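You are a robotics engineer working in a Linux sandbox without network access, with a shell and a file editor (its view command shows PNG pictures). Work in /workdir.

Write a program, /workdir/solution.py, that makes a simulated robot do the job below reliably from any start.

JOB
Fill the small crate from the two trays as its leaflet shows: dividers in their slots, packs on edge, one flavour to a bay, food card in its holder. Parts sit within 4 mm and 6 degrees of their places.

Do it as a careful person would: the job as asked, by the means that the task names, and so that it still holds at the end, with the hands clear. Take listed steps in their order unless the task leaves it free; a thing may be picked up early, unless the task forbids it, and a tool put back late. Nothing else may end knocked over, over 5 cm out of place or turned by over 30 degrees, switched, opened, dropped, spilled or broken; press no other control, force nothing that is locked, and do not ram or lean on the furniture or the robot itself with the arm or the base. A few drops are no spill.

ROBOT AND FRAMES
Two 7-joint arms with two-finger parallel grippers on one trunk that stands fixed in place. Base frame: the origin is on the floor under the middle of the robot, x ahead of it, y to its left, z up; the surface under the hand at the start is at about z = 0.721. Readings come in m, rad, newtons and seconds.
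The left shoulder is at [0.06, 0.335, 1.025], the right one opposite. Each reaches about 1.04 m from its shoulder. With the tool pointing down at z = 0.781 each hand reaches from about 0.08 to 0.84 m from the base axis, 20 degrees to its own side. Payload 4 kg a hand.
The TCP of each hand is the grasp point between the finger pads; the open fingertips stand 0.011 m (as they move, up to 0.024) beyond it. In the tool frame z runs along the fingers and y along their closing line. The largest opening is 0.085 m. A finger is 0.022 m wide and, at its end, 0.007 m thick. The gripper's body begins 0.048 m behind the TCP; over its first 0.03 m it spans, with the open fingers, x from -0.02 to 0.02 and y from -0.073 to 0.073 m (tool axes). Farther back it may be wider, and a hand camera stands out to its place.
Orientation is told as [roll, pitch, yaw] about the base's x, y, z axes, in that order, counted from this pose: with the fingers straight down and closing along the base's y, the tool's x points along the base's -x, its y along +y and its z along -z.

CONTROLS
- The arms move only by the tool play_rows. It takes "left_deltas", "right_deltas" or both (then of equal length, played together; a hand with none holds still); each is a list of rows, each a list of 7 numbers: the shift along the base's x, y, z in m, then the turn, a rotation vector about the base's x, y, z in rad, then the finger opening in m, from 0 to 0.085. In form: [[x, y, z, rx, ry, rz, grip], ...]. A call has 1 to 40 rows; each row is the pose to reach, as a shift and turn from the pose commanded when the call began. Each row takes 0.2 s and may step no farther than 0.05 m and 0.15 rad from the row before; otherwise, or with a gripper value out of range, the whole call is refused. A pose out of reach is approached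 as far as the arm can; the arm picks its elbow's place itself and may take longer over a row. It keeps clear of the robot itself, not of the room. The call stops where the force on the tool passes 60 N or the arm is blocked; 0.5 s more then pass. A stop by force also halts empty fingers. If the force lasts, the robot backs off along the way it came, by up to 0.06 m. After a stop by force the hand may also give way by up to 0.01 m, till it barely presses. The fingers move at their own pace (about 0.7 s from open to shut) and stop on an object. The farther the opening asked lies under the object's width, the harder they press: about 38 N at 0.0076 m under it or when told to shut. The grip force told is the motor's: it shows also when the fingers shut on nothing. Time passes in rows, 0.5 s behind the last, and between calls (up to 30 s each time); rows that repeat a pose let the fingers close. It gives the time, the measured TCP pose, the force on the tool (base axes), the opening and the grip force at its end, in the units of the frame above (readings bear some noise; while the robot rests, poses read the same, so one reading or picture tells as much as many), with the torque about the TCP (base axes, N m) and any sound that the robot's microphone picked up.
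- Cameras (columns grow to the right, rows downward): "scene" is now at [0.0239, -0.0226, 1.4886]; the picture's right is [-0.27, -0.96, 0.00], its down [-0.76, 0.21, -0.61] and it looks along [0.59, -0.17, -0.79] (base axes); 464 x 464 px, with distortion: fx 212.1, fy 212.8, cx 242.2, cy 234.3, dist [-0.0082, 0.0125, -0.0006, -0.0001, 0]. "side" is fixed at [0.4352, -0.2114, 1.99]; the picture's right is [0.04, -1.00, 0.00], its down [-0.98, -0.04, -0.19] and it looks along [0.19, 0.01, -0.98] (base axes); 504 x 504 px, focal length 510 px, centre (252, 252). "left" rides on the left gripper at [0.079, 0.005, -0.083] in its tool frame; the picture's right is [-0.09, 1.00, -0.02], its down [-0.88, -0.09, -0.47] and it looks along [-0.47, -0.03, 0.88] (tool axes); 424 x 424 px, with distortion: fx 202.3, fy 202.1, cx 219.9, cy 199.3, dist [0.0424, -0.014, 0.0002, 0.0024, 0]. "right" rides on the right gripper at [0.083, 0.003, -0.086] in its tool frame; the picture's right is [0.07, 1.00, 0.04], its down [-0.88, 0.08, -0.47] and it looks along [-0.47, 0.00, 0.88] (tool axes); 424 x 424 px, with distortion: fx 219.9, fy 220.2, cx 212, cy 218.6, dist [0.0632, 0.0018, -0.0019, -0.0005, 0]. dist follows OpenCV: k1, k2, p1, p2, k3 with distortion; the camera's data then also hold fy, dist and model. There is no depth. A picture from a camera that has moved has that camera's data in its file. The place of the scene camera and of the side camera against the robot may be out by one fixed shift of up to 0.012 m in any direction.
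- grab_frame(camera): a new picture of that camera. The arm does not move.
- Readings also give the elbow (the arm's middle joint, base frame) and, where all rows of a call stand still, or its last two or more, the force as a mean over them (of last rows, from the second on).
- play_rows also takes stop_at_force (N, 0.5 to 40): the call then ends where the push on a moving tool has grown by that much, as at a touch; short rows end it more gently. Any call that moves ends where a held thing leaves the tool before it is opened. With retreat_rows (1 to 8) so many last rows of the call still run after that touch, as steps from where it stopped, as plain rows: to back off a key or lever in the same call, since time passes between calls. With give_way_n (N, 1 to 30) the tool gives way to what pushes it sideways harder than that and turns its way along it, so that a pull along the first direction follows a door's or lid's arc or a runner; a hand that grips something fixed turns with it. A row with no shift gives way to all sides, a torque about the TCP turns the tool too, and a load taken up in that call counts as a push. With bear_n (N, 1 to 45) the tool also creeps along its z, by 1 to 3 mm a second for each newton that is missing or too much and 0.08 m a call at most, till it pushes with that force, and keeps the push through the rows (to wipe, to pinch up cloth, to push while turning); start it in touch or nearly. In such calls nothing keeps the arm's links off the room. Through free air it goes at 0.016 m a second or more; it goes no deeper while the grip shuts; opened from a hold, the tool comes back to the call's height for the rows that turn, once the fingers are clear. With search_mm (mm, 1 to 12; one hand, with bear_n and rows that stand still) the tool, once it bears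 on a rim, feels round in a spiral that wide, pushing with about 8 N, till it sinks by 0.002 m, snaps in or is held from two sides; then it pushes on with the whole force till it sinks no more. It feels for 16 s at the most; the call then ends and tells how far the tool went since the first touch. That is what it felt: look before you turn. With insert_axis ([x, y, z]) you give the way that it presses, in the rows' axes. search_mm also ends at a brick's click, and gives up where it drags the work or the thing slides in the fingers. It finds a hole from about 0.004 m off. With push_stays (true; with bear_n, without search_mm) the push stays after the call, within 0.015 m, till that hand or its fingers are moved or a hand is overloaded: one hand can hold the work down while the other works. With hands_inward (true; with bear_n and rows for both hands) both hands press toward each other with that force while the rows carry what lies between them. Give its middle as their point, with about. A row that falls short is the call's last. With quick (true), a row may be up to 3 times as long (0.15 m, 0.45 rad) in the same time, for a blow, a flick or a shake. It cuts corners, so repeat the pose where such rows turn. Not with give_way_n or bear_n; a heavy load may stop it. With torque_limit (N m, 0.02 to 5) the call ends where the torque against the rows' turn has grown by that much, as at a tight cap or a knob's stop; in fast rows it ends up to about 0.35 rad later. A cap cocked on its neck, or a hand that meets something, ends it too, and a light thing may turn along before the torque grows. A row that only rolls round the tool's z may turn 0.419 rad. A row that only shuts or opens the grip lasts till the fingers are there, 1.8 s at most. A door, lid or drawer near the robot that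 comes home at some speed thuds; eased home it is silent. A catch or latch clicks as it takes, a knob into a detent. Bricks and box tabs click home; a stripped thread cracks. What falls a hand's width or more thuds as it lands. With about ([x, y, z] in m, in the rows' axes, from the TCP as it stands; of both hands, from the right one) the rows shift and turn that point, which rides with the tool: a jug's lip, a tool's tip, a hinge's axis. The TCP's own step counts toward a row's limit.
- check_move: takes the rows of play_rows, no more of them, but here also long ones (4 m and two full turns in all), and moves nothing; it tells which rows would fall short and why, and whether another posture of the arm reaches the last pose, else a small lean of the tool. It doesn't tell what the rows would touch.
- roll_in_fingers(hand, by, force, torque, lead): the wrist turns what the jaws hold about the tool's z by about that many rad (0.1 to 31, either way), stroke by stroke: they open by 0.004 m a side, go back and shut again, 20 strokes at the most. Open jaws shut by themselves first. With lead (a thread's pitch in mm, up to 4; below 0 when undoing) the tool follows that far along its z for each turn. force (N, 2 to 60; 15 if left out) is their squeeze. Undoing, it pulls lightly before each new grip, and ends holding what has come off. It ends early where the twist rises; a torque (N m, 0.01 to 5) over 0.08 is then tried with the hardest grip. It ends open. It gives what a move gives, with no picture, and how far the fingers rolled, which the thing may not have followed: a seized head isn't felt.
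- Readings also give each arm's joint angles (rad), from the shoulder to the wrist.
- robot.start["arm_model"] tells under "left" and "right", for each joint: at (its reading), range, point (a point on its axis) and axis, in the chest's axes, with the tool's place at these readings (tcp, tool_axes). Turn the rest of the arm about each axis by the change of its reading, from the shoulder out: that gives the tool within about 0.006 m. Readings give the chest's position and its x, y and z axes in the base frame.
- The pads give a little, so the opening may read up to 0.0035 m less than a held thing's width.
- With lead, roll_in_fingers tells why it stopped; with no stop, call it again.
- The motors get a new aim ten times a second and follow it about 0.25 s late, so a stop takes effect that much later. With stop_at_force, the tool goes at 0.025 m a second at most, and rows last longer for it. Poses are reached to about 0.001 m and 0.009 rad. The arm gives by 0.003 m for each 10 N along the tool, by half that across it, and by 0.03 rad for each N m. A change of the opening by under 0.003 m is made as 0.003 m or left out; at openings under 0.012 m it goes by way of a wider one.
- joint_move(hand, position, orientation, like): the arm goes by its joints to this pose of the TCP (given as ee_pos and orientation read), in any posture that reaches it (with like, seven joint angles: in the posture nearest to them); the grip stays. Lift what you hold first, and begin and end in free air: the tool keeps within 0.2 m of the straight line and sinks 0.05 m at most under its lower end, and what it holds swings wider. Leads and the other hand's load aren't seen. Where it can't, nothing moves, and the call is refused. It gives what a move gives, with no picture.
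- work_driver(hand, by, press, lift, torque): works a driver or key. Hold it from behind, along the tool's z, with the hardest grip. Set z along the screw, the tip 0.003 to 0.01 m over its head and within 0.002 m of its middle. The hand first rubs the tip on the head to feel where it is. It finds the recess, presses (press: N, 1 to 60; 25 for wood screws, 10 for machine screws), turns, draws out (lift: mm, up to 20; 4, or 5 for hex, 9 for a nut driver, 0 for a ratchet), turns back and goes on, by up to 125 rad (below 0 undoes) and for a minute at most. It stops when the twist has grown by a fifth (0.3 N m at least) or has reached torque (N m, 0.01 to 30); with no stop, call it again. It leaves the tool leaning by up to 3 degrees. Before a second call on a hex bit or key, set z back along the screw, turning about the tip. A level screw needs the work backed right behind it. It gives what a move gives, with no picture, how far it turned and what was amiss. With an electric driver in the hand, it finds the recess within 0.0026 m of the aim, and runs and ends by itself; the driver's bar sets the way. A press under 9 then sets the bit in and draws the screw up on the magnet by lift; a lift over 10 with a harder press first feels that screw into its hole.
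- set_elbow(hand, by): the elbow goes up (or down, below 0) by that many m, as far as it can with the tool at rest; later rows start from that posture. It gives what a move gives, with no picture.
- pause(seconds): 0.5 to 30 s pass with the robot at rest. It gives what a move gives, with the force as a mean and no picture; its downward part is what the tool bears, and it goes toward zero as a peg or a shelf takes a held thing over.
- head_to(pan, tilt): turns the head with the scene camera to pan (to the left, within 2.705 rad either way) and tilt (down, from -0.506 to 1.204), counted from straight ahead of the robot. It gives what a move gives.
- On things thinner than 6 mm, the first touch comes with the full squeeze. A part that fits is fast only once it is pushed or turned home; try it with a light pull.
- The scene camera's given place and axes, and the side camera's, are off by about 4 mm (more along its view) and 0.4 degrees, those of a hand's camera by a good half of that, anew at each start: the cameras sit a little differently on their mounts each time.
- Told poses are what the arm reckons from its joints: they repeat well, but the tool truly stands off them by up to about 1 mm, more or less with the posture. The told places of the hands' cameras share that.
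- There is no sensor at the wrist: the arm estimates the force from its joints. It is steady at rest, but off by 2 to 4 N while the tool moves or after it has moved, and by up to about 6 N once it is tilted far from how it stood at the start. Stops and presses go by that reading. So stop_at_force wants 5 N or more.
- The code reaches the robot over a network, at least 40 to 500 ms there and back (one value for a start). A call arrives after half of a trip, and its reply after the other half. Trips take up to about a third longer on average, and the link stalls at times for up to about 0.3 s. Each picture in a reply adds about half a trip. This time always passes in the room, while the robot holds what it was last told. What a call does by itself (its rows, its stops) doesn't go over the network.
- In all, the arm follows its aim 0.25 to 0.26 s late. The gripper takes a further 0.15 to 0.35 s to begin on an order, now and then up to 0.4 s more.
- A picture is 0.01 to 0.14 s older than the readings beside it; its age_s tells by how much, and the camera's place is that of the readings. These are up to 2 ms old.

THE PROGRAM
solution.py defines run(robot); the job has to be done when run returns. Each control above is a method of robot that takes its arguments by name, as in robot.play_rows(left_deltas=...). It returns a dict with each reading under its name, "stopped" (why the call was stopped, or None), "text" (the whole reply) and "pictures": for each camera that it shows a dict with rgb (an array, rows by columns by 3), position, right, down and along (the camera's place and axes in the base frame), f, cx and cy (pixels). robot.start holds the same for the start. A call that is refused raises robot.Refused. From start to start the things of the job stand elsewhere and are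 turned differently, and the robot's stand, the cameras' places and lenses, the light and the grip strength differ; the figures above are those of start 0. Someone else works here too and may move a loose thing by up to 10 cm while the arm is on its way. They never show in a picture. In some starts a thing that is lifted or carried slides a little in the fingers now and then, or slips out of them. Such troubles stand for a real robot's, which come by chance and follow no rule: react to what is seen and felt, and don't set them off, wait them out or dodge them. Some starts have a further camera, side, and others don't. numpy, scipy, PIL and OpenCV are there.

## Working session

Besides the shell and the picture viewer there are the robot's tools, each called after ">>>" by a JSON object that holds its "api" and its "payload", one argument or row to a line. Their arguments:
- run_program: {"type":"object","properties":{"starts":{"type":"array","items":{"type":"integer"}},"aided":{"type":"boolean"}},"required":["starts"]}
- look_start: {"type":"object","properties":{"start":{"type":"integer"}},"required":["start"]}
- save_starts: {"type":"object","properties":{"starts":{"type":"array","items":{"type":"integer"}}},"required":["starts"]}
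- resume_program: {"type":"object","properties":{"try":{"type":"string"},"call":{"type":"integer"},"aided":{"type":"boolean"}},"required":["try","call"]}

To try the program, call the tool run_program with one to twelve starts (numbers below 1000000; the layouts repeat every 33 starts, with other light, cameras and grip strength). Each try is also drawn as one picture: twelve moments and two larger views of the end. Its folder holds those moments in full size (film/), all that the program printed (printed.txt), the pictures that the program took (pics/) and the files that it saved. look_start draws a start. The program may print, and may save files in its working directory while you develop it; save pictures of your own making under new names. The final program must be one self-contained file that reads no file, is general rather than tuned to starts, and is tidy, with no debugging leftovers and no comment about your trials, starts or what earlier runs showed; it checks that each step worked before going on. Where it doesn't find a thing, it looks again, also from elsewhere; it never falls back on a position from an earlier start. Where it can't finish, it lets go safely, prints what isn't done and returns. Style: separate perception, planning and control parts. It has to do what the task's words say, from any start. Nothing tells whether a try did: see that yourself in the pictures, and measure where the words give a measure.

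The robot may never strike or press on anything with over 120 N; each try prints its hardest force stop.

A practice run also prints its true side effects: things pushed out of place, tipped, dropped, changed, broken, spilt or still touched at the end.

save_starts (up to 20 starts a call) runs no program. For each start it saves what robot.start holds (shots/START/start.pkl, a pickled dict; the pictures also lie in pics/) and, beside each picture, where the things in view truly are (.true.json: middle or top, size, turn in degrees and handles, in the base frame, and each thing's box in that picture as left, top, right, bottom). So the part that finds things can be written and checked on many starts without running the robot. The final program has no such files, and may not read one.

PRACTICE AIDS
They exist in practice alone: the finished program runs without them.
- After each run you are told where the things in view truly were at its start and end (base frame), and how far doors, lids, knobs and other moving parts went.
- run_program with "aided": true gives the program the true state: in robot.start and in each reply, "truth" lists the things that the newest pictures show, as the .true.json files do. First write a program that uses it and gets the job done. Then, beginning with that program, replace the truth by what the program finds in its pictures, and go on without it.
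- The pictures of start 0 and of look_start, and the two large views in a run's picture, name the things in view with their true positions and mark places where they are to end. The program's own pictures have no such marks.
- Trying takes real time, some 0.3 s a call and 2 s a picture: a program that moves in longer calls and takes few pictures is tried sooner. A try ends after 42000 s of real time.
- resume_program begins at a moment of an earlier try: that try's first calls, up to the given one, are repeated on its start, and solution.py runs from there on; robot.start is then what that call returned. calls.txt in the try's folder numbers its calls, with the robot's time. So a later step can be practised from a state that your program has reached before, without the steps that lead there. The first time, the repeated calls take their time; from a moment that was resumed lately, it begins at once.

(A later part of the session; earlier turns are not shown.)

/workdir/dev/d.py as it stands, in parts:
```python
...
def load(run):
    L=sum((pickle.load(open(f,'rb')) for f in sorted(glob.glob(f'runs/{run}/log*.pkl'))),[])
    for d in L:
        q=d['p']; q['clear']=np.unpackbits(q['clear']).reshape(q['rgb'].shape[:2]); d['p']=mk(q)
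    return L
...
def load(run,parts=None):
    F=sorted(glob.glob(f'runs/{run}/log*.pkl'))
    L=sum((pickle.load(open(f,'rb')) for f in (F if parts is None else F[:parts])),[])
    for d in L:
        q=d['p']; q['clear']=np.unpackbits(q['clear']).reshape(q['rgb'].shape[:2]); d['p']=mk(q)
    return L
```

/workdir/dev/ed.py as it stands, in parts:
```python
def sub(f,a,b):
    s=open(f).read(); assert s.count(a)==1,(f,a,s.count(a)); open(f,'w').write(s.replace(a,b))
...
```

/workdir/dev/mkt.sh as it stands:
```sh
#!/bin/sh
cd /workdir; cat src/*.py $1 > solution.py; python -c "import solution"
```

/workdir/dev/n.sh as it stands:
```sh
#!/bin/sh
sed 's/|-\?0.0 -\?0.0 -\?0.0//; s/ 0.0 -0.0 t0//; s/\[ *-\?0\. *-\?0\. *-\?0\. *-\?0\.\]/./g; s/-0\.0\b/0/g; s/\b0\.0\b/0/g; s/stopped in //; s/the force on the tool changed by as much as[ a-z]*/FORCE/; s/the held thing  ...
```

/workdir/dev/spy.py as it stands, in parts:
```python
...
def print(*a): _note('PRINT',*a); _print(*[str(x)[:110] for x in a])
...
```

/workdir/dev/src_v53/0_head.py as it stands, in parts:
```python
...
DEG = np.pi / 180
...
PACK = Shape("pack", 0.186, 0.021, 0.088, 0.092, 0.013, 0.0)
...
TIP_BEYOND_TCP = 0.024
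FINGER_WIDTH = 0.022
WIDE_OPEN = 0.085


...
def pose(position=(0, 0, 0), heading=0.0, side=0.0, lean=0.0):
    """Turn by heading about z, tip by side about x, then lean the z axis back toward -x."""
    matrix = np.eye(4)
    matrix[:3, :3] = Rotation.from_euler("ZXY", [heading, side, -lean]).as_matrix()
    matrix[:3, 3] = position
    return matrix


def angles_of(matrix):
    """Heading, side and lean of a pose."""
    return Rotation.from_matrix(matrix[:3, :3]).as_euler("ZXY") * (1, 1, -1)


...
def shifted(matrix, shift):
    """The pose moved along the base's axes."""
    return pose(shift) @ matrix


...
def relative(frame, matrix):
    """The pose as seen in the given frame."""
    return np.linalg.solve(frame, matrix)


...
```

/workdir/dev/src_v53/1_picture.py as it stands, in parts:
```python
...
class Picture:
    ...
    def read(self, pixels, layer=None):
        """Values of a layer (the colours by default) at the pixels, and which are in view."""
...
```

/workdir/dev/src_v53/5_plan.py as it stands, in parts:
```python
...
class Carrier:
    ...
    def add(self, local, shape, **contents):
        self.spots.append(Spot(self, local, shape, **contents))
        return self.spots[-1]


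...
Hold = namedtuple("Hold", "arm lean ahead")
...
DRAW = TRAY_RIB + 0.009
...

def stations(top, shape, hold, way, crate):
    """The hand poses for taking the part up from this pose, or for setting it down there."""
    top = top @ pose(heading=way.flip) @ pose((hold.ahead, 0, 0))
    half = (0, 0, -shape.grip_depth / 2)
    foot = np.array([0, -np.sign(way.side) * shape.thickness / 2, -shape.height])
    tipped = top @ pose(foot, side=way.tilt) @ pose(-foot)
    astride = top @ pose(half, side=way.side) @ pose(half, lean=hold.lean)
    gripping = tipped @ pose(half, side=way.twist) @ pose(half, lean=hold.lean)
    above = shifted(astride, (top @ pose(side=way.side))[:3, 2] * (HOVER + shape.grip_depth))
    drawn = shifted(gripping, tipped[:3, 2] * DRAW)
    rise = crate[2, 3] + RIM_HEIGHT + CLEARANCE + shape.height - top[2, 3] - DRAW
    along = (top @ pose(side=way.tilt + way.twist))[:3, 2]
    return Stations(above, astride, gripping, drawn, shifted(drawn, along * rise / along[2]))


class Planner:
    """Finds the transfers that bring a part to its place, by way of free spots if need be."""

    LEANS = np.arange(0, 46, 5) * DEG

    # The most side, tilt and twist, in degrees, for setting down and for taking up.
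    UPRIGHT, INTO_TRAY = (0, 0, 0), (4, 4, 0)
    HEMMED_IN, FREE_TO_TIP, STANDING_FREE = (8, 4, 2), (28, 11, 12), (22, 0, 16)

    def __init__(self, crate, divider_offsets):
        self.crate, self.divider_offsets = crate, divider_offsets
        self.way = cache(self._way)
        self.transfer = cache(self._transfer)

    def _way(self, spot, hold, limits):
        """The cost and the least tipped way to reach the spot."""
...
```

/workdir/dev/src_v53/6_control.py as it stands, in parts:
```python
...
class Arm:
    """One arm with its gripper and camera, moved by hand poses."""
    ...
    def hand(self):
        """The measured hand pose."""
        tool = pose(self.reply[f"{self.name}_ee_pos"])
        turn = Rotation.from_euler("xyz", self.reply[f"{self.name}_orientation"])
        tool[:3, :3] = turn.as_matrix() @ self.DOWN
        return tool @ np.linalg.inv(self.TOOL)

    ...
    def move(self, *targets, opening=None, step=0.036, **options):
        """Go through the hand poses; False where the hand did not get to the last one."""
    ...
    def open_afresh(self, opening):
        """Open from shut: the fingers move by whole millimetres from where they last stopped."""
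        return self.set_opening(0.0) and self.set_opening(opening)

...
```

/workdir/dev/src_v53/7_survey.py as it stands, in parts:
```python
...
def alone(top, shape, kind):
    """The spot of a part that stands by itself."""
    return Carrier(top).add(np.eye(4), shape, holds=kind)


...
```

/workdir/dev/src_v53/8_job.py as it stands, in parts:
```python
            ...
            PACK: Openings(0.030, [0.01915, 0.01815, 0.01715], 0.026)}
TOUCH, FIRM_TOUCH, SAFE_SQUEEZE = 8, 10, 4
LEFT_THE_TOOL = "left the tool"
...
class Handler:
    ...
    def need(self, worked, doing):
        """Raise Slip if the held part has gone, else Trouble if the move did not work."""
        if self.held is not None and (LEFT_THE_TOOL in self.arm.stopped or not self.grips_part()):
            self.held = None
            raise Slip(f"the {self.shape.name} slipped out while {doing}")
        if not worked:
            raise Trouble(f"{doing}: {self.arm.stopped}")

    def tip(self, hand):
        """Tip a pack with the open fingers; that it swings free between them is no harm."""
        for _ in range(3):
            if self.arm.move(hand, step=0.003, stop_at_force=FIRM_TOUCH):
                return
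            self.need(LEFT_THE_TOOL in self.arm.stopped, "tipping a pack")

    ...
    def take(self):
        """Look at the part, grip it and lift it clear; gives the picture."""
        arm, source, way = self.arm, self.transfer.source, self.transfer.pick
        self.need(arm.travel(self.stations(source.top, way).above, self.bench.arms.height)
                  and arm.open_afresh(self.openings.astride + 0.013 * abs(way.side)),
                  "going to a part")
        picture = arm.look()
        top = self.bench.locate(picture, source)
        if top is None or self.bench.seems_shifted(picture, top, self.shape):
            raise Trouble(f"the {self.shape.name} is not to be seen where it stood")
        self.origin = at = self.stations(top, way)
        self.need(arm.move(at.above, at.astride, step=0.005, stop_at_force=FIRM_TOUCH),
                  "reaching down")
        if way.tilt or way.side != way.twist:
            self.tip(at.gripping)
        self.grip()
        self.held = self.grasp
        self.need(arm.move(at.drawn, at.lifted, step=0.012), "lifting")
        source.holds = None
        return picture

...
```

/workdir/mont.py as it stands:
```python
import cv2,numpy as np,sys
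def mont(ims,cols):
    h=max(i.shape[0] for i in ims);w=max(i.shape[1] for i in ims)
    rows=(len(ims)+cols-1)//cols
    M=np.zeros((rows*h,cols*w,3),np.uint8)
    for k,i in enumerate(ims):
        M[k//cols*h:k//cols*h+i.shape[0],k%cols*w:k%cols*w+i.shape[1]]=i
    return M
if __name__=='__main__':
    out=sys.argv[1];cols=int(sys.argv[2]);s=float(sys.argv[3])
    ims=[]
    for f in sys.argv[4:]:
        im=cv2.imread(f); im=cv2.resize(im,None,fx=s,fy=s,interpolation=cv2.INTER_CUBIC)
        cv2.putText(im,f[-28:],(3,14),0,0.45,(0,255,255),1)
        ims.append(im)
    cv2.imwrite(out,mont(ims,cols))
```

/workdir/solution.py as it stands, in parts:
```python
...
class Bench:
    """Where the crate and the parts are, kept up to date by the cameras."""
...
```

View /workdir/v/a.png

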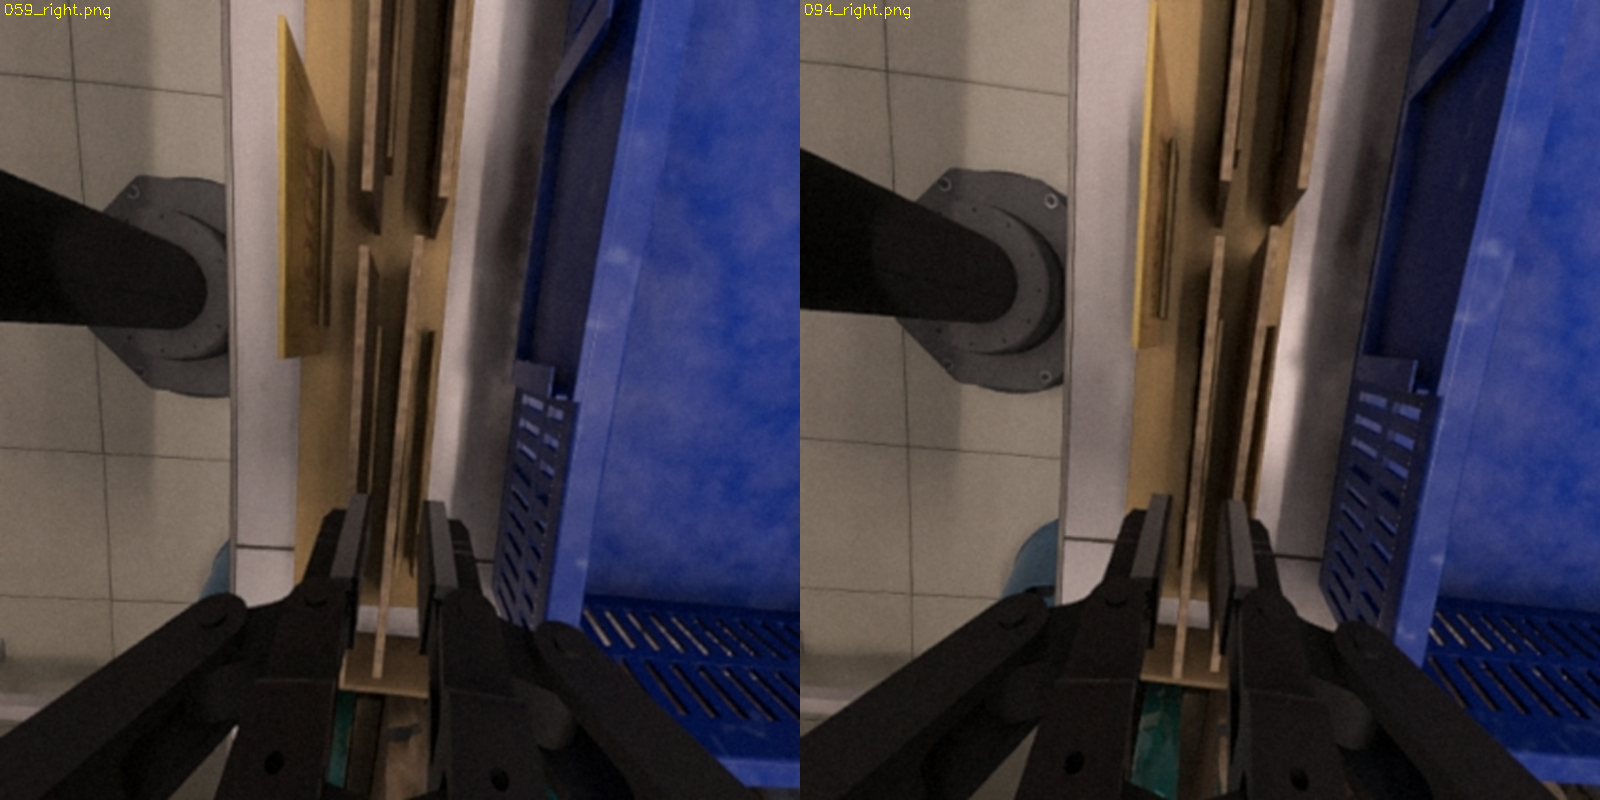

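```bash
cd /workdir && python - <<'E'
exec(open('dev/ed.py').read())
sub('src/0_head.py',"FINGER_WIDTH = 0.022\n","FINGER_WIDTH = 0.022\nFINGER_BODY = 0.013  # A finger's thickness behind its thin end.\n")
sub('src/5_plan.py','''def stations(top, shape, hold, way, crate):''','''def room_to_open(hand, neighbours):
    """How far the fingers may open at this pose and still pass the parts that stand beside them."""
    offsets = [(spot.shape, *abs(relative(spot.top, hand)[:2, 3])) for spot in neighbours]
    return min((2 * (across - FINGER_BODY) - shape.thickness for shape, along, across in offsets
                if along < shape.length / 2 + 0.7 * FINGER_WIDTH), default=WIDE_OPEN)


def stations(top, shape, hold, way, crate):''')
sub('src/8_job.py','''TOUCH, FIRM_TOUCH''','''NARROWEST_ASTRIDE = 0.007
TOUCH, FIRM_TOUCH''')
sub('src/8_job.py','''    def tip(self, hand):''','''    def reach_down(self, at):
        """Bring the fingers astride the part; less wide at a thin one with another close by."""
        others = [spot for spot in self.bench.stock if spot is not self.transfer.source]
        room = max(room_to_open(at.astride, others), NARROWEST_ASTRIDE)
        if self.shape is not PACK and room < self.openings.astride:
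            self.openings = self.openings._replace(astride=room)
            self.need(self.arm.open_afresh(room), "narrowing the fingers")
        self.need(self.arm.move(at.above, at.astride, step=0.005, stop_at_force=FIRM_TOUCH),
                  "reaching down")

    def tip(self, hand):''')
sub('src/8_job.py','''        self.need(arm.move(at.above, at.astride, step=0.005, stop_at_force=FIRM_TOUCH),
                  "reaching down")
        if way''','''        self.reach_down(at)
        if way''')
E
python - <<'E'
import glob,os,json
fs=sorted(glob.glob('/workdir/runs/053_start712/pics/*.png'))
g=[l.split() for l in open('/workdir/runs/053_start712/calls.txt') if 'grab_frame' in l]
fs=[os.path.basename(f) for f in fs if not os.path.basename(f).startswith('000')]
print(len(fs),len(g))
for f,c in zip(fs,g):
    if 305<int(f.split('_')[0])<333: print(f,c)
E
sed -n 275,300p runs/053_start712/calls.txt | tr '\n' ';'
```

```text
263 263
306_left.png ['263', '688.3', 's', 'grab_frame']
309_left.png ['266', '695.8', 's', 'grab_frame']
312_left.png ['269', '700.5', 's', 'grab_frame']
316_left.png ['273', '708.6', 's', 'grab_frame']
327_left.png ['283', '729.9', 's', 'grab_frame']
331_scene.png ['287', '738.7', 's', 'grab_frame']
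275 714.4 s play_rows;276 716.5 s play_rows;277 719.0 s play_rows;278 721.0 s play_rows;279 722.1 s play_rows;280 725.6 s play_rows;281 727.6 s play_rows;282 729.7 s play_rows;283 729.9 s grab_frame;284 731.7 s play_rows;285 733.0 s play_rows;286 738.5 s play_rows;287 738.7 s grab_frame;288 744.7 s play_rows;289 744.9 s grab_frame;290 746.8 s play_rows;291 747.0 s grab_frame;292 750.4 s play_rows;293 750.5 s grab_frame;294 755.3 s play_rows;295 755.4 s grab_frame;296 758.4 s play_rows;297 758.6 s grab_frame;298 760.9 s play_rows;299 761.1 s grab_frame;300 767.0 s play_rows;
```

```bash
cd /workdir && cat > dev/t_slip.py <<'E'


def run(robot):
    arm=Arm(robot,'left'); h=arm.hand
    print((h[:3,3]*1e3).round(1),(angles_of(h)/DEG).round(1),arm.width,arm.squeeze)
    print(robot.start['text'][:900])
    robot.grab_frame(camera='left'); robot.grab_frame(camera='scene')
E
dev/mkt.sh dev/t_slip.py; python - <<'E'
import json
print(json.load(open('/workdir/runs/053_start712/pics/316_left.json')) if __import__('os').path.exists('/workdir/runs/053_start712/pics/316_left.json') else 'nojson')
E
```

```text
{'position': [0.842, 0.2117, 0.9303], 'right': [0.9253, -0.0812, 0.3705], 'down': [-0.2651, -0.8371, 0.4786], 'along': [0.2713, -0.541, -0.7961], 'f': 217.0, 'cx': 217.6, 'cy': 224.5, 'fy': 216.3, 'dist': [0.0507, -0.0275, 0.0011, 0.002, 0], 'model': 'radial', 'age_s': 0.035}
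```

>>> {"api": "resume_program", "payload": {
  "try": "053_start712",
  "call": 277,
  "aided": true
}}

```text
start 712: the program ran to its end; ended at 720 s after 2 calls; force stops 0; side effects: none; picture: runs/055_start712/film.png
truly, at the start (base frame, m): small blue crate middle [0.766, -0.211, 0.762], turned -99.0 degrees; card divider middle [0.628, -0.08, 0.749], turned -99.0 degrees; card divider middle [0.594, -0.293, 0.749], turned 81.0 degrees; card divider middle [0.6, -0.075, 0.749], turned -99.0 degrees; card divider middle [0.566, -0.288, 0.749], turned 81.0 degrees; food card middle [0.564, -0.169, 0.753], turned 83.0 degrees; vanilla tray pack middle [0.624, 0.171, 0.76], turned -99.0 degrees; strawberry tray pack middle [0.664, 0.164, 0.76], turned -99.0 degrees; pandan tray pack middle [0.703, 0.158, 0.76], turned -99.0 degrees; chocolate tray pack middle [0.743, 0.151, 0.76], turned -99.0 degrees; strawberry tray pack middle [0.782, 0.145, 0.76], turned -99.0 degrees; orange tray pack middle [0.822, 0.138, 0.76], turned -99.0 degrees; vanilla tray pack middle [0.861, 0.131, 0.76], turned 81.0 degrees; pandan tray pack middle [0.9, 0.125, 0.76], turned 81.0 degrees; chocolate tray pack middle [0.543, -0.529, 0.76], turned 83.0 degrees; pandan tray pack middle [0.742, -0.552, 0.76], turned 83.0 degrees
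truly, at the end (base frame, m): small blue crate middle [0.766, -0.211, 0.762], turned -99.0 degrees; card divider middle [0.753, -0.327, 0.747], turned 171.0 degrees; card divider middle [0.777, -0.173, 0.747], turned -9.0 degrees; card divider middle [0.764, -0.251, 0.747], turned 171.0 degrees; card divider middle [0.79, -0.096, 0.747], turned -9.0 degrees; food card middle [0.563, -0.169, 0.753], turned 83.0 degrees; vanilla tray pack middle [0.625, 0.171, 0.76], turned -99.0 degrees; strawberry tray pack middle [0.796, -0.057, 0.76], turned 170.0 degrees; pandan tray pack middle [0.783, -0.134, 0.76], turned 171.0 degrees; chocolate tray pack middle [0.743, 0.151, 0.76], turned -99.0 degrees; strawberry tray pack middle [0.792, -0.081, 0.76], turned 171.0 degrees; orange tray pack middle [0.623, -0.538, 0.76], turned 83.0 degrees; vanilla tray pack middle [0.705, 0.157, 0.76], turned -100.0 degrees; pandan tray pack middle [1.009, 0.106, 0.722], turned 70.0 degrees; chocolate tray pack middle [0.543, -0.529, 0.76], turned 83.0 degrees; pandan tray pack middle [0.788, -0.111, 0.76], turned 170.0 degrees
[858.5 131.  872.2] [ 80.6 -23.1   0.3] 0.0189 0.0
time: 719.0
left_ee_pos: [0.8492, 0.1324, 0.8943]
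left_orientation: [0.403, 0.005, -1.733]
left_contact_force: [-1.0, -1.1, 1.2]
left_moment: [0.25, 0.28, 0.05]
left_gripper_width: 0.0189
left_grasp_force: 0.0
left_joint angles: [0.482, 1.215, 1.066, 0.559, -1.028, 1.229, -1.396]
left_elbow: [0.4149, 0.1541, 1.166]
right_ee_pos: [0.3563, -0.5025, 1.0229]
right_orientation: [-0.005, -0.264, -3.138]
right_contact_force: [-0.6, -1.1, 2.4]
right_moment: [-0.01, 0.22, 0.04]
right_gripper_width: 0.0304
right_grasp_force: 0.1
right_joint angles: [0.403, 0.494, 1.274, 1.658, -0.272, 1.515, 0.92]
right_elbow: [0.2529, -0.2591, 1.392]
left joints allow a turn about the tool's z of: [4.538, -1.571]
chest position: [0.0001, 0.0001, 1.0248]
chest axes: [[1.0, 0.0, 0.0], [0.0, 1.0, 0.0], [0.0, 0.0, 1.0]]
head pan, tilt: [-0.251, 0.817]
stopped in row 9 (left hand): the held thing left the tool; the co
```

```bash
cd /workdir && grep -h -A0 "SLIP\|left the tool" runs/0[3-5]*_start*/notes.txt | grep -v PRINT | wc -l; for f in runs/0[3-5]*_start*/notes.txt; do awk -v f=$f '/^T call/{t=$0} /^  !/{l=$0} /PRINT.*slipped/{n=split(l,a,"tip"); split(t,b," "); sub(/^T call [0-9]+ t [0-9.]+/,"",t); print substr(f,6,13), t, "| tip", a[n], $NF}' $f; done | sed 's/  */ /g' | cut -c1-170
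```

```text
81
032_start100/ divider left lean 10 [180. 0. 0. 0.] [ 0. -0. -0. -0.] [-202. -93.] > [ -0. -39.] | tip [-203. -89. 120.] lifting
032_start100/ strawberry right lean 35 [180. 2. 2. 0.] [0. 0. 0. 0.] [ -23. -347.] > [ -0. 132.] | tip [ -28. -334. 140.] lifting
032_start118/ strawberry right lean 45 [ 0. -1. -1. -0.] [0. 0. 0. 0.] [-47. 353.] > [ -0. 132.] | tip [-49. 336. 150.] lifting
032_start120/ pandan left lean 30 [ 0. -0. -0. -0.] [ 0. -0. -0. -0.] [-125. 420.] > [ 0. 78.] | tip [-127. 408. 143.] lifting
032_start131/ strawberry left lean 10 [ 0. -0. -0. -0.] [ 0. -0. -0. -0.] [-68. 366.] > [ -0. 132.] | tip [-68. 362. 148.] lifting
032_start131/ pandan right lean 0 [ 0. -0. -0. -0.] [0. 0. 0. 0.] [ 19. -341.] > [-0. 78.] | tip [ 19. -340. 144.] lifting
032_start149/ divider left lean 10 [ 0. -0. -0. -0.] [ 0. -0. -0. -0.] [-162. 109.] > [-0. 39.] | tip [-161. 105. 133.] lifting
032_start149/ chocolate left lean 5 [180. 0. 0. 0.] [ 0. -0. -0. -0.] [-210. -370.] > [ -0. -78.] | tip [-210. -368. 145.] lifting
043_start120/ pandan left lean 5 [ 0. -24. -11. -10.] [ 0. -0. -0. -0.] [ 72. 389.] > [-166. 423.] | tip [ 47. 391. 119.] lifting
043_start200/ divider left lean 10 [180. 0. 0. 0.] [ 0. -0. -0. -0.] [-190. -109.] > [ 0. -39.] | tip [-191. -104. 126.] lifting
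043_start203/ divider right lean 10 [ 0. -0. -0. -0.] [0. 0. 0. 0.] [-162. -95.] > [ 0. -117.] | tip [-163. -99. 123.] lifting
043_start203/ vanilla left lean 5 [ 0. -0. -0. -0.] [ 0. -0. -0. -0.] [-218. 362.] > [ 0. 24.] | tip [-218. 360. 158.] lifting
043_start222/ chocolate right lean 0 [ 0. -0. -0. -0.] [0. 0. 0. 0.] [ -80. -347.] > [ -0. -78.] | tip [ -79. -347. 146.] lifting
048_start118/ divider right lean 10 [ 0. -0. -0. -0.] [0. 0. 0. 0.] [-162. -110.] > [ 0. 39.] | tip [-162. -115. 138.] lifting
048_start120/ divider right lean 10 [ 0. -0. -0. -0.] [0. 0. 0. 0.] [-162. -109.] > [-0. 39.] | tip [ -5. 39. 130.] lowering
048_start120/ divider right lean 10 [ 0. -0. -0. -0.] [0. 0. 0. 0.] [-190. 108.] > [ 0. -39.] | tip [-190. 105. 123.] lifting
048_start222/ divider right lean 10 [ 0. -0. -0. -0.] [0. 0. 0. 0.] [-161. 107.] > [ 0. -117.] | tip [ -2. -117. 161.] in
049_start401/ divider right lean 10 ahead 8 [ 0. -0. -0. -0.] [0. 0. 0. 0.] [-190. -93.] > [ 0. -39.] | tip [-192. -89. 132.] lifting
049_start406/ divider left lean 10 [ 0. -0. -0. -0.] [ 0. -0. -0. -0.] [-210. 114.] > [ -0. 117.] | tip [-209. 110. 133.] lifting
049_start406/ orange right lean 15 [ 0. -0. -0. -0.] [0. 0. 0. 0.] [-232. 344.] > [ 0. -180.] | tip [-231. 338. 149.] lifting
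049_start412/ divider right lean 10 [ 0. -0. -0. -0.] [0. 0. 0. 0.] [-152. -83.] > [ 0. 39.] | tip [ -2. 39. 160.] in
049_start412/ divider right lean 10 [0. 0. 0. 0.] [0. 0. 0. 0.] [ 0. 39.] > [ 0. 39.] | tip [ -5. 39. 145.] lifting
049_start412/ orange left lean 40 [ 0. -0. -0. -0.] [ 0. -0. -0. -0.] [ -5. 390.] > [ -0. -180.] | tip [ -6. 376. 150.] lifting
049_start412/ food card right lean 20 [ 0. -0. -0. -0.] [ 0. -0. -0. -0.] [-216. 25.] > [-117. 0.] | tip [-215. 17. 144.] lifting
049_start416/ divider right lean 10 [ 0. -0. -0. -0.] [0. 0. 0. 0.] [-190. 108.] > [ -0. -39.] | tip [ -3. -40. 104.] lowering
049_start416/ strawberry left lean 10 [ 0. -0. -0. -0.] [ 0. -0. -0. -0.] [-166. 345.] > [ 0. 180.] | tip [-167. 341. 139.] lifting
049_start416/ strawberry left lean 10 [ 0. -0. -0. -0.] [ 0. -0. -0. -0.] [-166. 345.] > [ 0. 180.] | tip [-167. 341. 138.] lifting
049_start416/ strawberry right lean 45 [ 0. -8. -4. -2.] [0. 0. 0. 0.] [ 75. 345.] > [ -0. 132.] | tip [ 65. 329. 141.] lifting
049_start420/ divider right lean 10 ahead 7 [ 0. -0. -0. -0.] [0. 0. 0. 0.] [-163. 107.] > [ -0. -117.] | tip [-165. 111. 117.] lifting
049_start424/ vanilla left lean 25 [180. 0. 0. 0.] [ 0. -0. -0. -0.] [ 74. 404.] > [ -0. -24.] | tip [ 73. 413. 144.] lifting
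049_start424/ chocolate right lean 10 [ 0. -0. -0. -0.] [0. 0. 0. 0.] [ -34. -361.] > [ 0. -54.] | tip [ -34. -365. 139.] lifting
051_start611/ strawberry left lean 0 [ 0. -0. -0. -0.] [ 0. -0. -0. -0.] [-165. 347.] > [ -0. 180.] | tip [-166. 346. 149.] lifting
052_start600/ divider left lean 10 [ 0. -0. -0. -0.] [ 0. -0. -0. -0.] [-209. 107.] > [ -0. 117.] | tip [-209. 103. 129.] lifting
052_start600/ divider left lean 10 [180. 0. 0. 0.] [ 0. -0. -0. -0.] [-205. -108.] > [ -0. -39.] | tip [-205. -103. 120.] lifting
052_start600/ vanilla left lean 10 [ 0. -1. -1. -0.] [ 0. -0. -0. -0.] [ 52. 352.] > [-0. -0.] | tip [ 50. 347. 142.] lifting
052_start611/ divider left lean 10 ahead 7 [180. 0. 0. 0.] [ 0. -0. -0. -0.] [-204. -101.] > [ -0. -39.] | tip [-204. -104. 132.] lifting
052_start611/ chocolate left lean 25 [180. 1. 1. 0.] [ 0. -0. -0. -0.] [ 28. -334.] > [ -0. -102.] | tip [ 25. -325. 163.] lifting
```

```bash
cd /workdir && cat > dev/t_slip.py <<'E'


def run(robot):
    arm=Arm(robot,'left'); h=arm.hand; arm.opening=0.01915
    def st(t): print(t,arm.reply['time'],(arm.hand[:3,3]*1e3).round(1),'%.1f %.1f'%(arm.width*1e3,arm.squeeze),arm.reply['left_contact_force'],arm.stopped[:50],[l for l in arm.reply['text'].split('\n') if 'sound' in l or 'thud' in l])
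    st('start'); robot.grab_frame(camera='left')
    for k in range(1,10):
        arm.move(h@pose((0,0,.01*k)),step=.012); st(k)
        r=robot.grab_frame(camera='left')
        print('   ',[(t['centre'],t.get('tilt')) for t in r['truth'] if 'pandan' in t['name'] and t['centre'][0]>.82])
        if arm.squeeze<1: break
E
dev/mkt.sh dev/t_slip.py
```

```text
(no output)
```

>>> {"api": "resume_program", "payload": {
  "try": "053_start712",
  "call": 276,
  "aided": true
}}

```text
start 712: the program ran to its end; ended at 729 s after 19 calls; force stops 0; side effects: order pandan is still touched; picture: runs/056_start712/film.png
truly, at the start (base frame, m): small blue crate middle [0.766, -0.211, 0.762], turned -99.0 degrees; card divider middle [0.628, -0.08, 0.749], turned -99.0 degrees; card divider middle [0.594, -0.293, 0.749], turned 81.0 degrees; card divider middle [0.6, -0.075, 0.749], turned -99.0 degrees; card divider middle [0.566, -0.288, 0.749], turned 81.0 degrees; food card middle [0.564, -0.169, 0.753], turned 83.0 degrees; vanilla tray pack middle [0.624, 0.171, 0.76], turned -99.0 degrees; strawberry tray pack middle [0.664, 0.164, 0.76], turned -99.0 degrees; pandan tray pack middle [0.703, 0.158, 0.76], turned -99.0 degrees; chocolate tray pack middle [0.743, 0.151, 0.76], turned -99.0 degrees; strawberry tray pack middle [0.782, 0.145, 0.76], turned -99.0 degrees; orange tray pack middle [0.822, 0.138, 0.76], turned -99.0 degrees; vanilla tray pack middle [0.861, 0.131, 0.76], turned 81.0 degrees; pandan tray pack middle [0.9, 0.125, 0.76], turned 81.0 degrees; chocolate tray pack middle [0.543, -0.529, 0.76], turned 83.0 degrees; pandan tray pack middle [0.742, -0.552, 0.76], turned 83.0 degrees
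truly, at the end (base frame, m): small blue crate middle [0.766, -0.211, 0.762], turned -99.0 degrees; card divider middle [0.753, -0.327, 0.747], turned 171.0 degrees; card divider middle [0.777, -0.173, 0.747], turned -9.0 degrees; card divider middle [0.764, -0.251, 0.747], turned 171.0 degrees; card divider middle [0.79, -0.096, 0.747], turned -9.0 degrees; food card middle [0.563, -0.169, 0.753], turned 83.0 degrees; vanilla tray pack middle [0.625, 0.171, 0.76], turned -99.0 degrees; strawberry tray pack middle [0.796, -0.057, 0.76], turned 170.0 degrees; pandan tray pack middle [0.783, -0.134, 0.76], turned 171.0 degrees; chocolate tray pack middle [0.743, 0.151, 0.76], turned -99.0 degrees; strawberry tray pack middle [0.792, -0.081, 0.76], turned 171.0 degrees; orange tray pack middle [0.623, -0.538, 0.76], turned 83.0 degrees; vanilla tray pack middle [0.705, 0.157, 0.76], turned -100.0 degrees; pandan tray pack middle [0.864, 0.13, 0.843], turned 81.0 degrees; chocolate tray pack middle [0.543, -0.529, 0.76], turned 83.0 degrees; pandan tray pack middle [0.788, -0.111, 0.76], turned 170.0 degrees
start 716.5 [886.3 126.9 792.7] 21.1 11.5 [-0.5, -0.3, 4.0]  []
1 718.0 [882.1 127.2 800.2] 20.8 10.5 [-1.2, -1.1, -0.6]  []
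    [([0.891, 0.126, 0.769], 16)]
2 719.3 [879.1 129.1 811. ] 20.1 6.2 [-1.6, -1.2, 0.4]  []
    [([0.892, 0.126, 0.779], 21)]
3 720.7 [875.2 128.4 819.4] 20.1 6.6 [-0.4, -1.2, 0.2]  []
    [([0.888, 0.126, 0.788], 21)]
4 722.0 [871.4 128.8 828.9] 20.1 5.8 [0.2, -1.7, 0.6]  []
    [([0.884, 0.127, 0.797], 20)]
5 723.3 [867.9 129.2 839. ] 20.1 5.9 [-0.1, -1.1, 0.1]  []
    [([0.88, 0.127, 0.807], 21)]
6 724.6 [863.7 130.6 848.2] 20.1 5.4 [0.5, -0.5, 0.8]  []
    [([0.876, 0.128, 0.816], 21)]
7 725.9 [859.9 130.6 857.3] 20.1 5.9 [0.1, -0.4, 0.9]  []
    [([0.873, 0.129, 0.825], 21)]
8 727.3 [855.6 132.1 866.8] 20.1 6.1 [-0.2, -1.2, 0.6]  []
    [([0.868, 0.13, 0.834], 21)]
9 728.6 [851.7 131.7 875.2] 20.1 5.9 [0.2, -0.6, 0.5]  []
    [([0.864, 0.13, 0.843], 21)]
```

```bash
cd /workdir && cat > dev/t_slip.py <<'E'


def run(robot):
    arm=Arm(robot,'left'); h=arm.hand; arm.opening=0.01915
    def st(t): print(t,arm.reply['time'],(arm.hand[:3,3]*1e3).round(1),'%.1f %.1f'%(arm.width*1e3,arm.squeeze),arm.reply['left_contact_force'],arm.stopped[:50],[l for l in arm.reply['text'].split('\n') if 'sound' in l or 'thud' in l])
    drawn=shifted(h,(h@pose(side=12*DEG))[:3,2]*DRAW)
    arm.move(drawn,drawn@pose((0,0,.092)),step=.012); st('lift')
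    print('   ',[(t['centre'],t.get('tilt')) for t in arm.reply.get('truth') or [] if 'pandan' in t['name'] and t['centre'][0]>.82])
E
dev/mkt.sh dev/t_slip.py
```

```text
(no output)
```

>>> {"api": "resume_program", "payload": {
  "try": "053_start712",
  "call": 276,
  "aided": true
}}

```text
start 712: the program ran to its end; ended at 719 s after 1 calls; force stops 0; side effects: none; picture: runs/057_start712/film.png
truly, at the start (base frame, m): small blue crate middle [0.766, -0.211, 0.762], turned -99.0 degrees; card divider middle [0.628, -0.08, 0.749], turned -99.0 degrees; card divider middle [0.594, -0.293, 0.749], turned 81.0 degrees; card divider middle [0.6, -0.075, 0.749], turned -99.0 degrees; card divider middle [0.566, -0.288, 0.749], turned 81.0 degrees; food card middle [0.564, -0.169, 0.753], turned 83.0 degrees; vanilla tray pack middle [0.624, 0.171, 0.76], turned -99.0 degrees; strawberry tray pack middle [0.664, 0.164, 0.76], turned -99.0 degrees; pandan tray pack middle [0.703, 0.158, 0.76], turned -99.0 degrees; chocolate tray pack middle [0.743, 0.151, 0.76], turned -99.0 degrees; strawberry tray pack middle [0.782, 0.145, 0.76], turned -99.0 degrees; orange tray pack middle [0.822, 0.138, 0.76], turned -99.0 degrees; vanilla tray pack middle [0.861, 0.131, 0.76], turned 81.0 degrees; pandan tray pack middle [0.9, 0.125, 0.76], turned 81.0 degrees; chocolate tray pack middle [0.543, -0.529, 0.76], turned 83.0 degrees; pandan tray pack middle [0.742, -0.552, 0.76], turned 83.0 degrees
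truly, at the end (base frame, m): small blue crate middle [0.766, -0.211, 0.762], turned -99.0 degrees; card divider middle [0.753, -0.327, 0.747], turned 171.0 degrees; card divider middle [0.777, -0.173, 0.747], turned -9.0 degrees; card divider middle [0.764, -0.251, 0.747], turned 171.0 degrees; card divider middle [0.79, -0.096, 0.747], turned -9.0 degrees; food card middle [0.563, -0.169, 0.753], turned 83.0 degrees; vanilla tray pack middle [0.625, 0.171, 0.76], turned -99.0 degrees; strawberry tray pack middle [0.796, -0.057, 0.76], turned 170.0 degrees; pandan tray pack middle [0.783, -0.134, 0.76], turned 171.0 degrees; chocolate tray pack middle [0.743, 0.151, 0.76], turned -99.0 degrees; strawberry tray pack middle [0.792, -0.081, 0.76], turned 171.0 degrees; orange tray pack middle [0.623, -0.538, 0.76], turned 83.0 degrees; vanilla tray pack middle [0.705, 0.157, 0.76], turned -100.0 degrees; pandan tray pack middle [0.879, 0.125, 0.779], turned 80.0 degrees; chocolate tray pack middle [0.543, -0.529, 0.76], turned 83.0 degrees; pandan tray pack middle [0.788, -0.111, 0.76], turned 170.0 degrees
lift 719.1 [858.8 130.5 872.3] 18.9 0.1 [-1.2, -1.4, 0.9] stopped in row 9 (left hand): the held thing left  []
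    [([0.878, 0.125, 0.779], 4)]
```

```bash
cd /workdir && ls runs/057_start712/film | tr '\n' ' '; python -c "
import cv2;print(cv2.imread('runs/057_start712/film.png').shape)"
```

```text
00_714s.png 01_714s.png 02_714s.png 03_714s.png 04_714s.png 05_714s.png 06_719s.png 07_719s.png 08_719s.png 09_719s.png 10_719s.png 11_719s.png (1000, 1280, 3)
```

View /workdir/runs/057_start712/film.png

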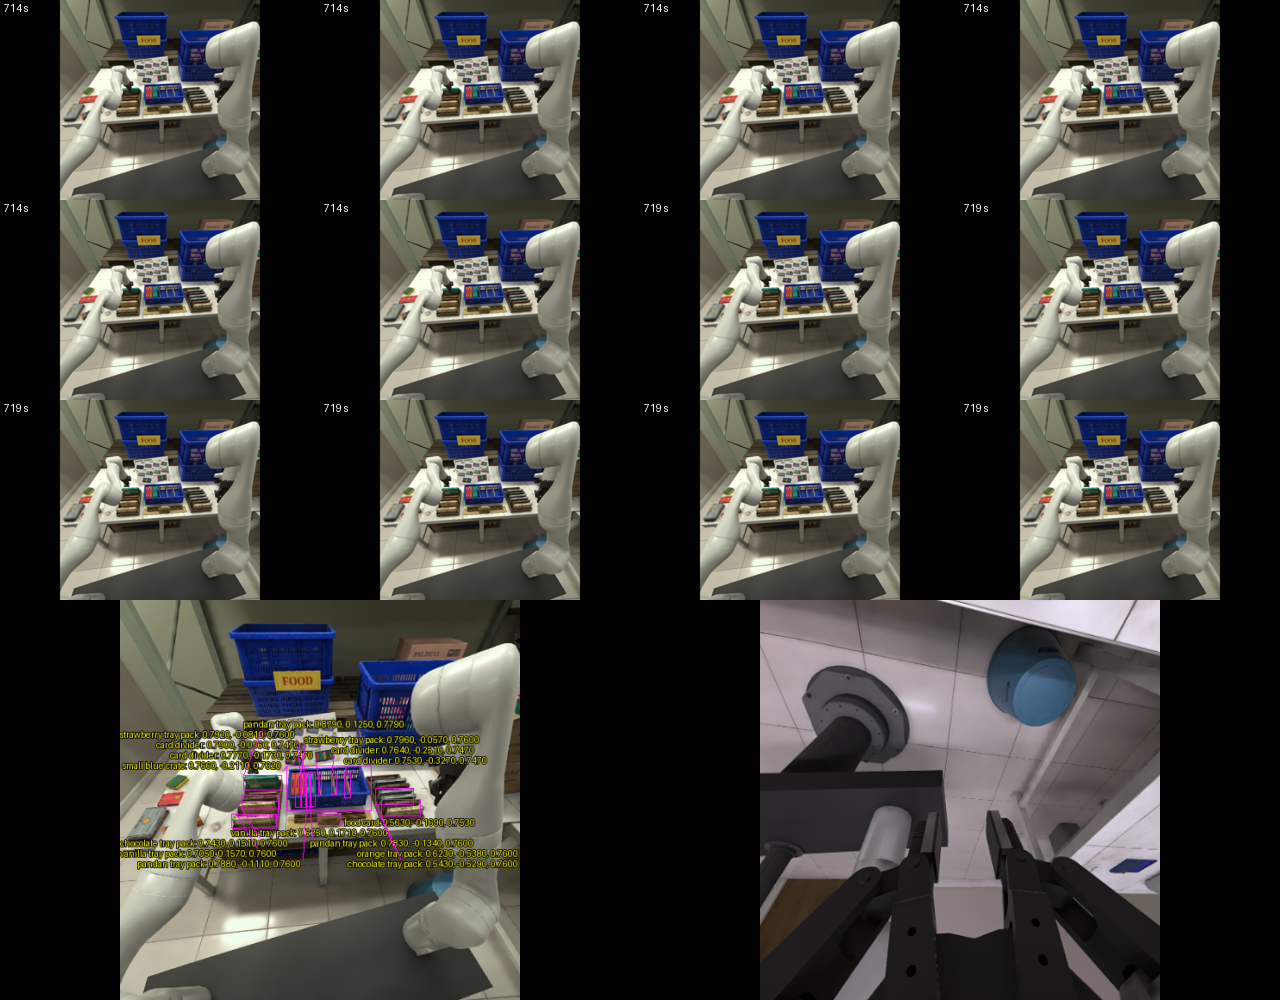

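```bash
cd /workdir && tail -3 runs/057_start712/calls.txt; python - <<'E'
exec(open('dev/ed.py').read())
sub('src/5_plan.py',"(28, 11, 12), (22, 0, 16)","(28, 11, 12), (28, 0, 24)")
E
./mk.sh 9
```

```text
275 714.4 s play_rows
276 716.5 s play_rows
277 719.1 s play_rows
1736 solution.py
```

>>> {"api": "resume_program", "payload": {
  "try": "057_start712",
  "call": 277,
  "aided": true
}}

```text
start 712: the program ran to its end; ended at 1698 s after 398 calls; force stops 0; side effects: none; picture: runs/058_start712/film.png
truly, at the start (base frame, m): small blue crate middle [0.766, -0.211, 0.762], turned -99.0 degrees; card divider middle [0.628, -0.08, 0.749], turned -99.0 degrees; card divider middle [0.594, -0.293, 0.749], turned 81.0 degrees; card divider middle [0.6, -0.075, 0.749], turned -99.0 degrees; card divider middle [0.566, -0.288, 0.749], turned 81.0 degrees; food card middle [0.564, -0.169, 0.753], turned 83.0 degrees; vanilla tray pack middle [0.624, 0.171, 0.76], turned -99.0 degrees; strawberry tray pack middle [0.664, 0.164, 0.76], turned -99.0 degrees; pandan tray pack middle [0.703, 0.158, 0.76], turned -99.0 degrees; chocolate tray pack middle [0.743, 0.151, 0.76], turned -99.0 degrees; strawberry tray pack middle [0.782, 0.145, 0.76], turned -99.0 degrees; orange tray pack middle [0.822, 0.138, 0.76], turned -99.0 degrees; vanilla tray pack middle [0.861, 0.131, 0.76], turned 81.0 degrees; pandan tray pack middle [0.9, 0.125, 0.76], turned 81.0 degrees; chocolate tray pack middle [0.543, -0.529, 0.76], turned 83.0 degrees; pandan tray pack middle [0.742, -0.552, 0.76], turned 83.0 degrees
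truly, at the end (base frame, m): small blue crate middle [0.766, -0.211, 0.762], turned -99.0 degrees; card divider middle [0.753, -0.327, 0.747], turned 171.0 degrees; card divider middle [0.777, -0.173, 0.747], turned -9.0 degrees; card divider middle [0.764, -0.251, 0.747], turned 171.0 degrees; card divider middle [0.79, -0.096, 0.747], turned -9.0 degrees; food card middle [0.563, -0.169, 0.753], turned 83.0 degrees; vanilla tray pack middle [0.625, 0.171, 0.76], turned -99.0 degrees; strawberry tray pack middle [0.796, -0.057, 0.76], turned 170.0 degrees; pandan tray pack middle [0.783, -0.134, 0.76], turned 171.0 degrees; chocolate tray pack middle [0.743, 0.151, 0.76], turned -99.0 degrees; strawberry tray pack middle [0.792, -0.081, 0.76], turned 171.0 degrees; orange tray pack middle [0.623, -0.538, 0.76], turned 83.0 degrees; vanilla tray pack middle [0.705, 0.157, 0.76], turned -100.0 degrees; pandan tray pack middle [0.881, 0.125, 0.778], turned 80.0 degrees; chocolate tray pack middle [0.543, -0.529, 0.76], turned 83.0 degrees; pandan tray pack middle [0.788, -0.111, 0.76], turned 170.0 degrees
pandan pack 3: no such part is seen within reach
pandan pack 3: no such part is seen within reach
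pandan pack 3: no such part is seen within reach
pandan pack 3: no such part is seen within reach
pandan pack 3: no such part is seen within reach
pandan pack 3: no such part is seen within reach
Stopped: pandan pack 3 could not be placed
Not in place: pandan pack 3, vanilla pack 1, vanilla pack 2, vanilla pack 3, chocolate pack 1, chocolate pack
```

```bash
cd /workdir && head -30 runs/058_start712/notes.txt | dev/n.sh; python - <<'E'
exec(open('dev/d.py').read())
L=load('058_start712'); C=L[-1]['crate']
top=pose((.881,.125,.822),80*DEG); sp=alone(top,PACK,'pandan'); P=Planner(C,{})
for lim in ((28,0,24),(28,0,28),(35,0,35),(35,11,24)):
    print(lim,[(round(l/DEG),(np.array(w[1])/DEG).round()) for l in P.LEANS for w in [P.way(sp,Hold('left',l,0),lim)] if w][:5])
E
```

```text
calib share 0.84
survey t 834.6 crate 769.8 -211.1 712.4|-9.2 0 0 [-0.9 1.9 -3.1 0.1 0. 0.2] [ 2.6 1.2 -0.2 -0.1 -0.2 0.3]
 vanilla -205.1 353.8 92.0|89.6 0 0 TRUE vani 0.4 -1.4 -0.4|0.6
 vanilla -123.5 352.4 92.0|89.4 0 0 TRUE vani 0.7 -1.0 -0.4|-0.3
 chocolate -85.2 353.2 92.0|89.6 0 0 TRUE choc 0.1 -1.1 -0.4|0.5
 vanilla -212.4 -350.7 92.0|92.4 0 0 
 chocolate -172.4 -349.0 92.0|92.4 0 0 TRUE choc -0.8 1.0 -0.4|-0.2
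 orange -132.4 -347.7 92.0|92.4 0 0 
 orange -92.3 -345.4 92.0|92.3 0 0 TRUE oran -0.6 0.6 -0.4|-0.2
 chocolate -53.0 -344.1 92.0|92.2 0 0 
 orange -12.7 -342.8 92.0|92.4 0 0 
 food card -210.9 8.8 76.0|92.4 0 0 TRUE food -0.2 -0.1 -0.4|-0.2
 pandan 55.8 349.2 108.5|89.4 0 0 TRUE pand 0.4 -0.6 1.0|-0.2
PRINT pandan pack 3: no such part is seen within reach
calib share 0.85
 crate #33 True 0.3 0.4 0|0.1 0 0 94 78
 locate #33 pandan pack 3 NONE
 crate #34 True 0.2 0.3 0 75 50
 locate #34 pandan pack 3 NONE
 crate #35 True 0.1 0 0 99 75
 locate #35 pandan pack 3 NONE
 crate #36 True -1.0 -1.2 0|-0.1 0 0 104 69
 locate #36 pandan pack 3 NONE
 crate #37 True -0.2 -0.3 0 141 77
 locate #37 pandan pack 3 NONE
survey t 977.1 crate 769.3 -212.1 711.5|-9.1 0 0 [-0.5 0.7 -2.3 -0.1 -0. 0.1] [ 2.5 0.7 0.4 -0.1 -0.2 0.2]
 vanilla -204.4 354.8 92.0|89.7 0 0 TRUE vani 0.6 -1.1 0.5|0.5
 vanilla -122.9 353.3 92.0|89.5 0 0 TRUE vani 0.9 -0.8 0.5|-0.3
 chocolate -84.5 354.1 92.0|89.7 0 0 TRUE choc 0.2 -0.9 0.5|0.4
 vanilla -212.5 -349.7 92.0|92.4 0 0 
(28, 0, 24) [(0, array([  0., -24.,  -0., -24.])), (5, array([180.,  23.,   0.,  23.])), (10, array([180.,  23.,   0.,  23.])), (15, array([180.,  24.,   0.,  24.])), (20, array([180.,  24.,   0.,  24.]))]
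(28, 0, 28) [(0, array([  0., -24.,  -0., -24.])), (5, array([180.,  23.,   0.,  23.])), (10, array([180.,  23.,   0.,  23.])), (15, array([180.,  24.,   0.,  24.])), (20, array([180.,  24.,   0.,  24.]))]
(35, 0, 35) [(0, array([  0., -24.,  -0., -24.])), (5, array([180.,  23.,   0.,  23.])), (10, array([180.,  23.,   0.,  23.])), (15, array([180.,  24.,   0.,  24.])), (20, array([180.,  24.,   0.,  24.]))]
(35, 11, 24) [(0, array([  0., -23., -11.,  -9.])), (5, array([180.,  23.,  11.,   9.])), (10, array([180.,  23.,  11.,   9.])), (15, array([180.,  23.,  11.,   9.])), (20, array([180.,  24.,  11.,  10.]))]
```

```bash
cd /workdir && python - <<'E'
exec(open('dev/ed.py').read())
sub('src/5_plan.py',"(28, 0, 24)","(28, 0, 28)")
E
cat > dev/h_slots.py <<'E'

_sv=Bench.survey
def _sv2(s,*a,**k):
    _sv(s,*a,**k); t=s.trays['left']
    if len(t.spots)==3:
        a,b,c=t.spots
        t.spots=[]
        for i,h in enumerate([a.holds,None,b.holds,c.holds,None,None,None,None]):
            d=(b.top-a.top)[:3,3]/2*i
            t.add(relative(t.frame,shifted(a.top,d)),PACK,holds=h,nearer=t.spots[-1] if t.spots else None)
Bench.survey=_sv2
_fill=fill
def fill(b,p):
    if p.wants!='pandan': raise RuntimeError('enough')
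    _fill(b,p)
ATTEMPTS=2
E
./mk.sh 9; cat dev/h_slots.py >> solution.py
```

```text
1736 solution.py
```

>>> {"api": "resume_program", "payload": {
  "try": "057_start712",
  "call": 277,
  "aided": true
}}

```text
start 712: the program ran to its end; ended at 882 s after 66 calls; force stops 0; side effects: none; picture: runs/059_start712/film.png
truly, at the start (base frame, m): small blue crate middle [0.766, -0.211, 0.762], turned -99.0 degrees; card divider middle [0.628, -0.08, 0.749], turned -99.0 degrees; card divider middle [0.594, -0.293, 0.749], turned 81.0 degrees; card divider middle [0.6, -0.075, 0.749], turned -99.0 degrees; card divider middle [0.566, -0.288, 0.749], turned 81.0 degrees; food card middle [0.564, -0.169, 0.753], turned 83.0 degrees; vanilla tray pack middle [0.624, 0.171, 0.76], turned -99.0 degrees; strawberry tray pack middle [0.664, 0.164, 0.76], turned -99.0 degrees; pandan tray pack middle [0.703, 0.158, 0.76], turned -99.0 degrees; chocolate tray pack middle [0.743, 0.151, 0.76], turned -99.0 degrees; strawberry tray pack middle [0.782, 0.145, 0.76], turned -99.0 degrees; orange tray pack middle [0.822, 0.138, 0.76], turned -99.0 degrees; vanilla tray pack middle [0.861, 0.131, 0.76], turned 81.0 degrees; pandan tray pack middle [0.9, 0.125, 0.76], turned 81.0 degrees; chocolate tray pack middle [0.543, -0.529, 0.76], turned 83.0 degrees; pandan tray pack middle [0.742, -0.552, 0.76], turned 83.0 degrees
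truly, at the end (base frame, m): small blue crate middle [0.766, -0.211, 0.762], turned -99.0 degrees; card divider middle [0.753, -0.327, 0.747], turned 171.0 degrees; card divider middle [0.777, -0.173, 0.747], turned -9.0 degrees; card divider middle [0.764, -0.251, 0.747], turned 171.0 degrees; card divider middle [0.79, -0.096, 0.747], turned -9.0 degrees; food card middle [0.563, -0.169, 0.753], turned 83.0 degrees; vanilla tray pack middle [0.626, 0.171, 0.76], turned -99.0 degrees; strawberry tray pack middle [0.796, -0.057, 0.76], turned 170.0 degrees; pandan tray pack middle [0.783, -0.134, 0.76], turned 171.0 degrees; chocolate tray pack middle [0.744, 0.151, 0.76], turned -99.0 degrees; strawberry tray pack middle [0.792, -0.081, 0.76], turned 171.0 degrees; orange tray pack middle [0.623, -0.538, 0.76], turned 83.0 degrees; vanilla tray pack middle [0.706, 0.156, 0.76], turned -100.0 degrees; pandan tray pack middle [0.779, -0.158, 0.76], turned -9.0 degrees; chocolate tray pack middle [0.543, -0.529, 0.76], turned 83.0 degrees; pandan tray pack middle [0.788, -0.111, 0.76], turned 170.0 degrees
ace)
    ~~~~^^^^^^^^^^^^^^
  File "solution.py", line 1750, in fill
    if p.wants!='pandan': raise RuntimeError('enough')
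                          ^^^^^^^^^^^^^^^^^^^^^^^^^^^^
RuntimeError: enough
```

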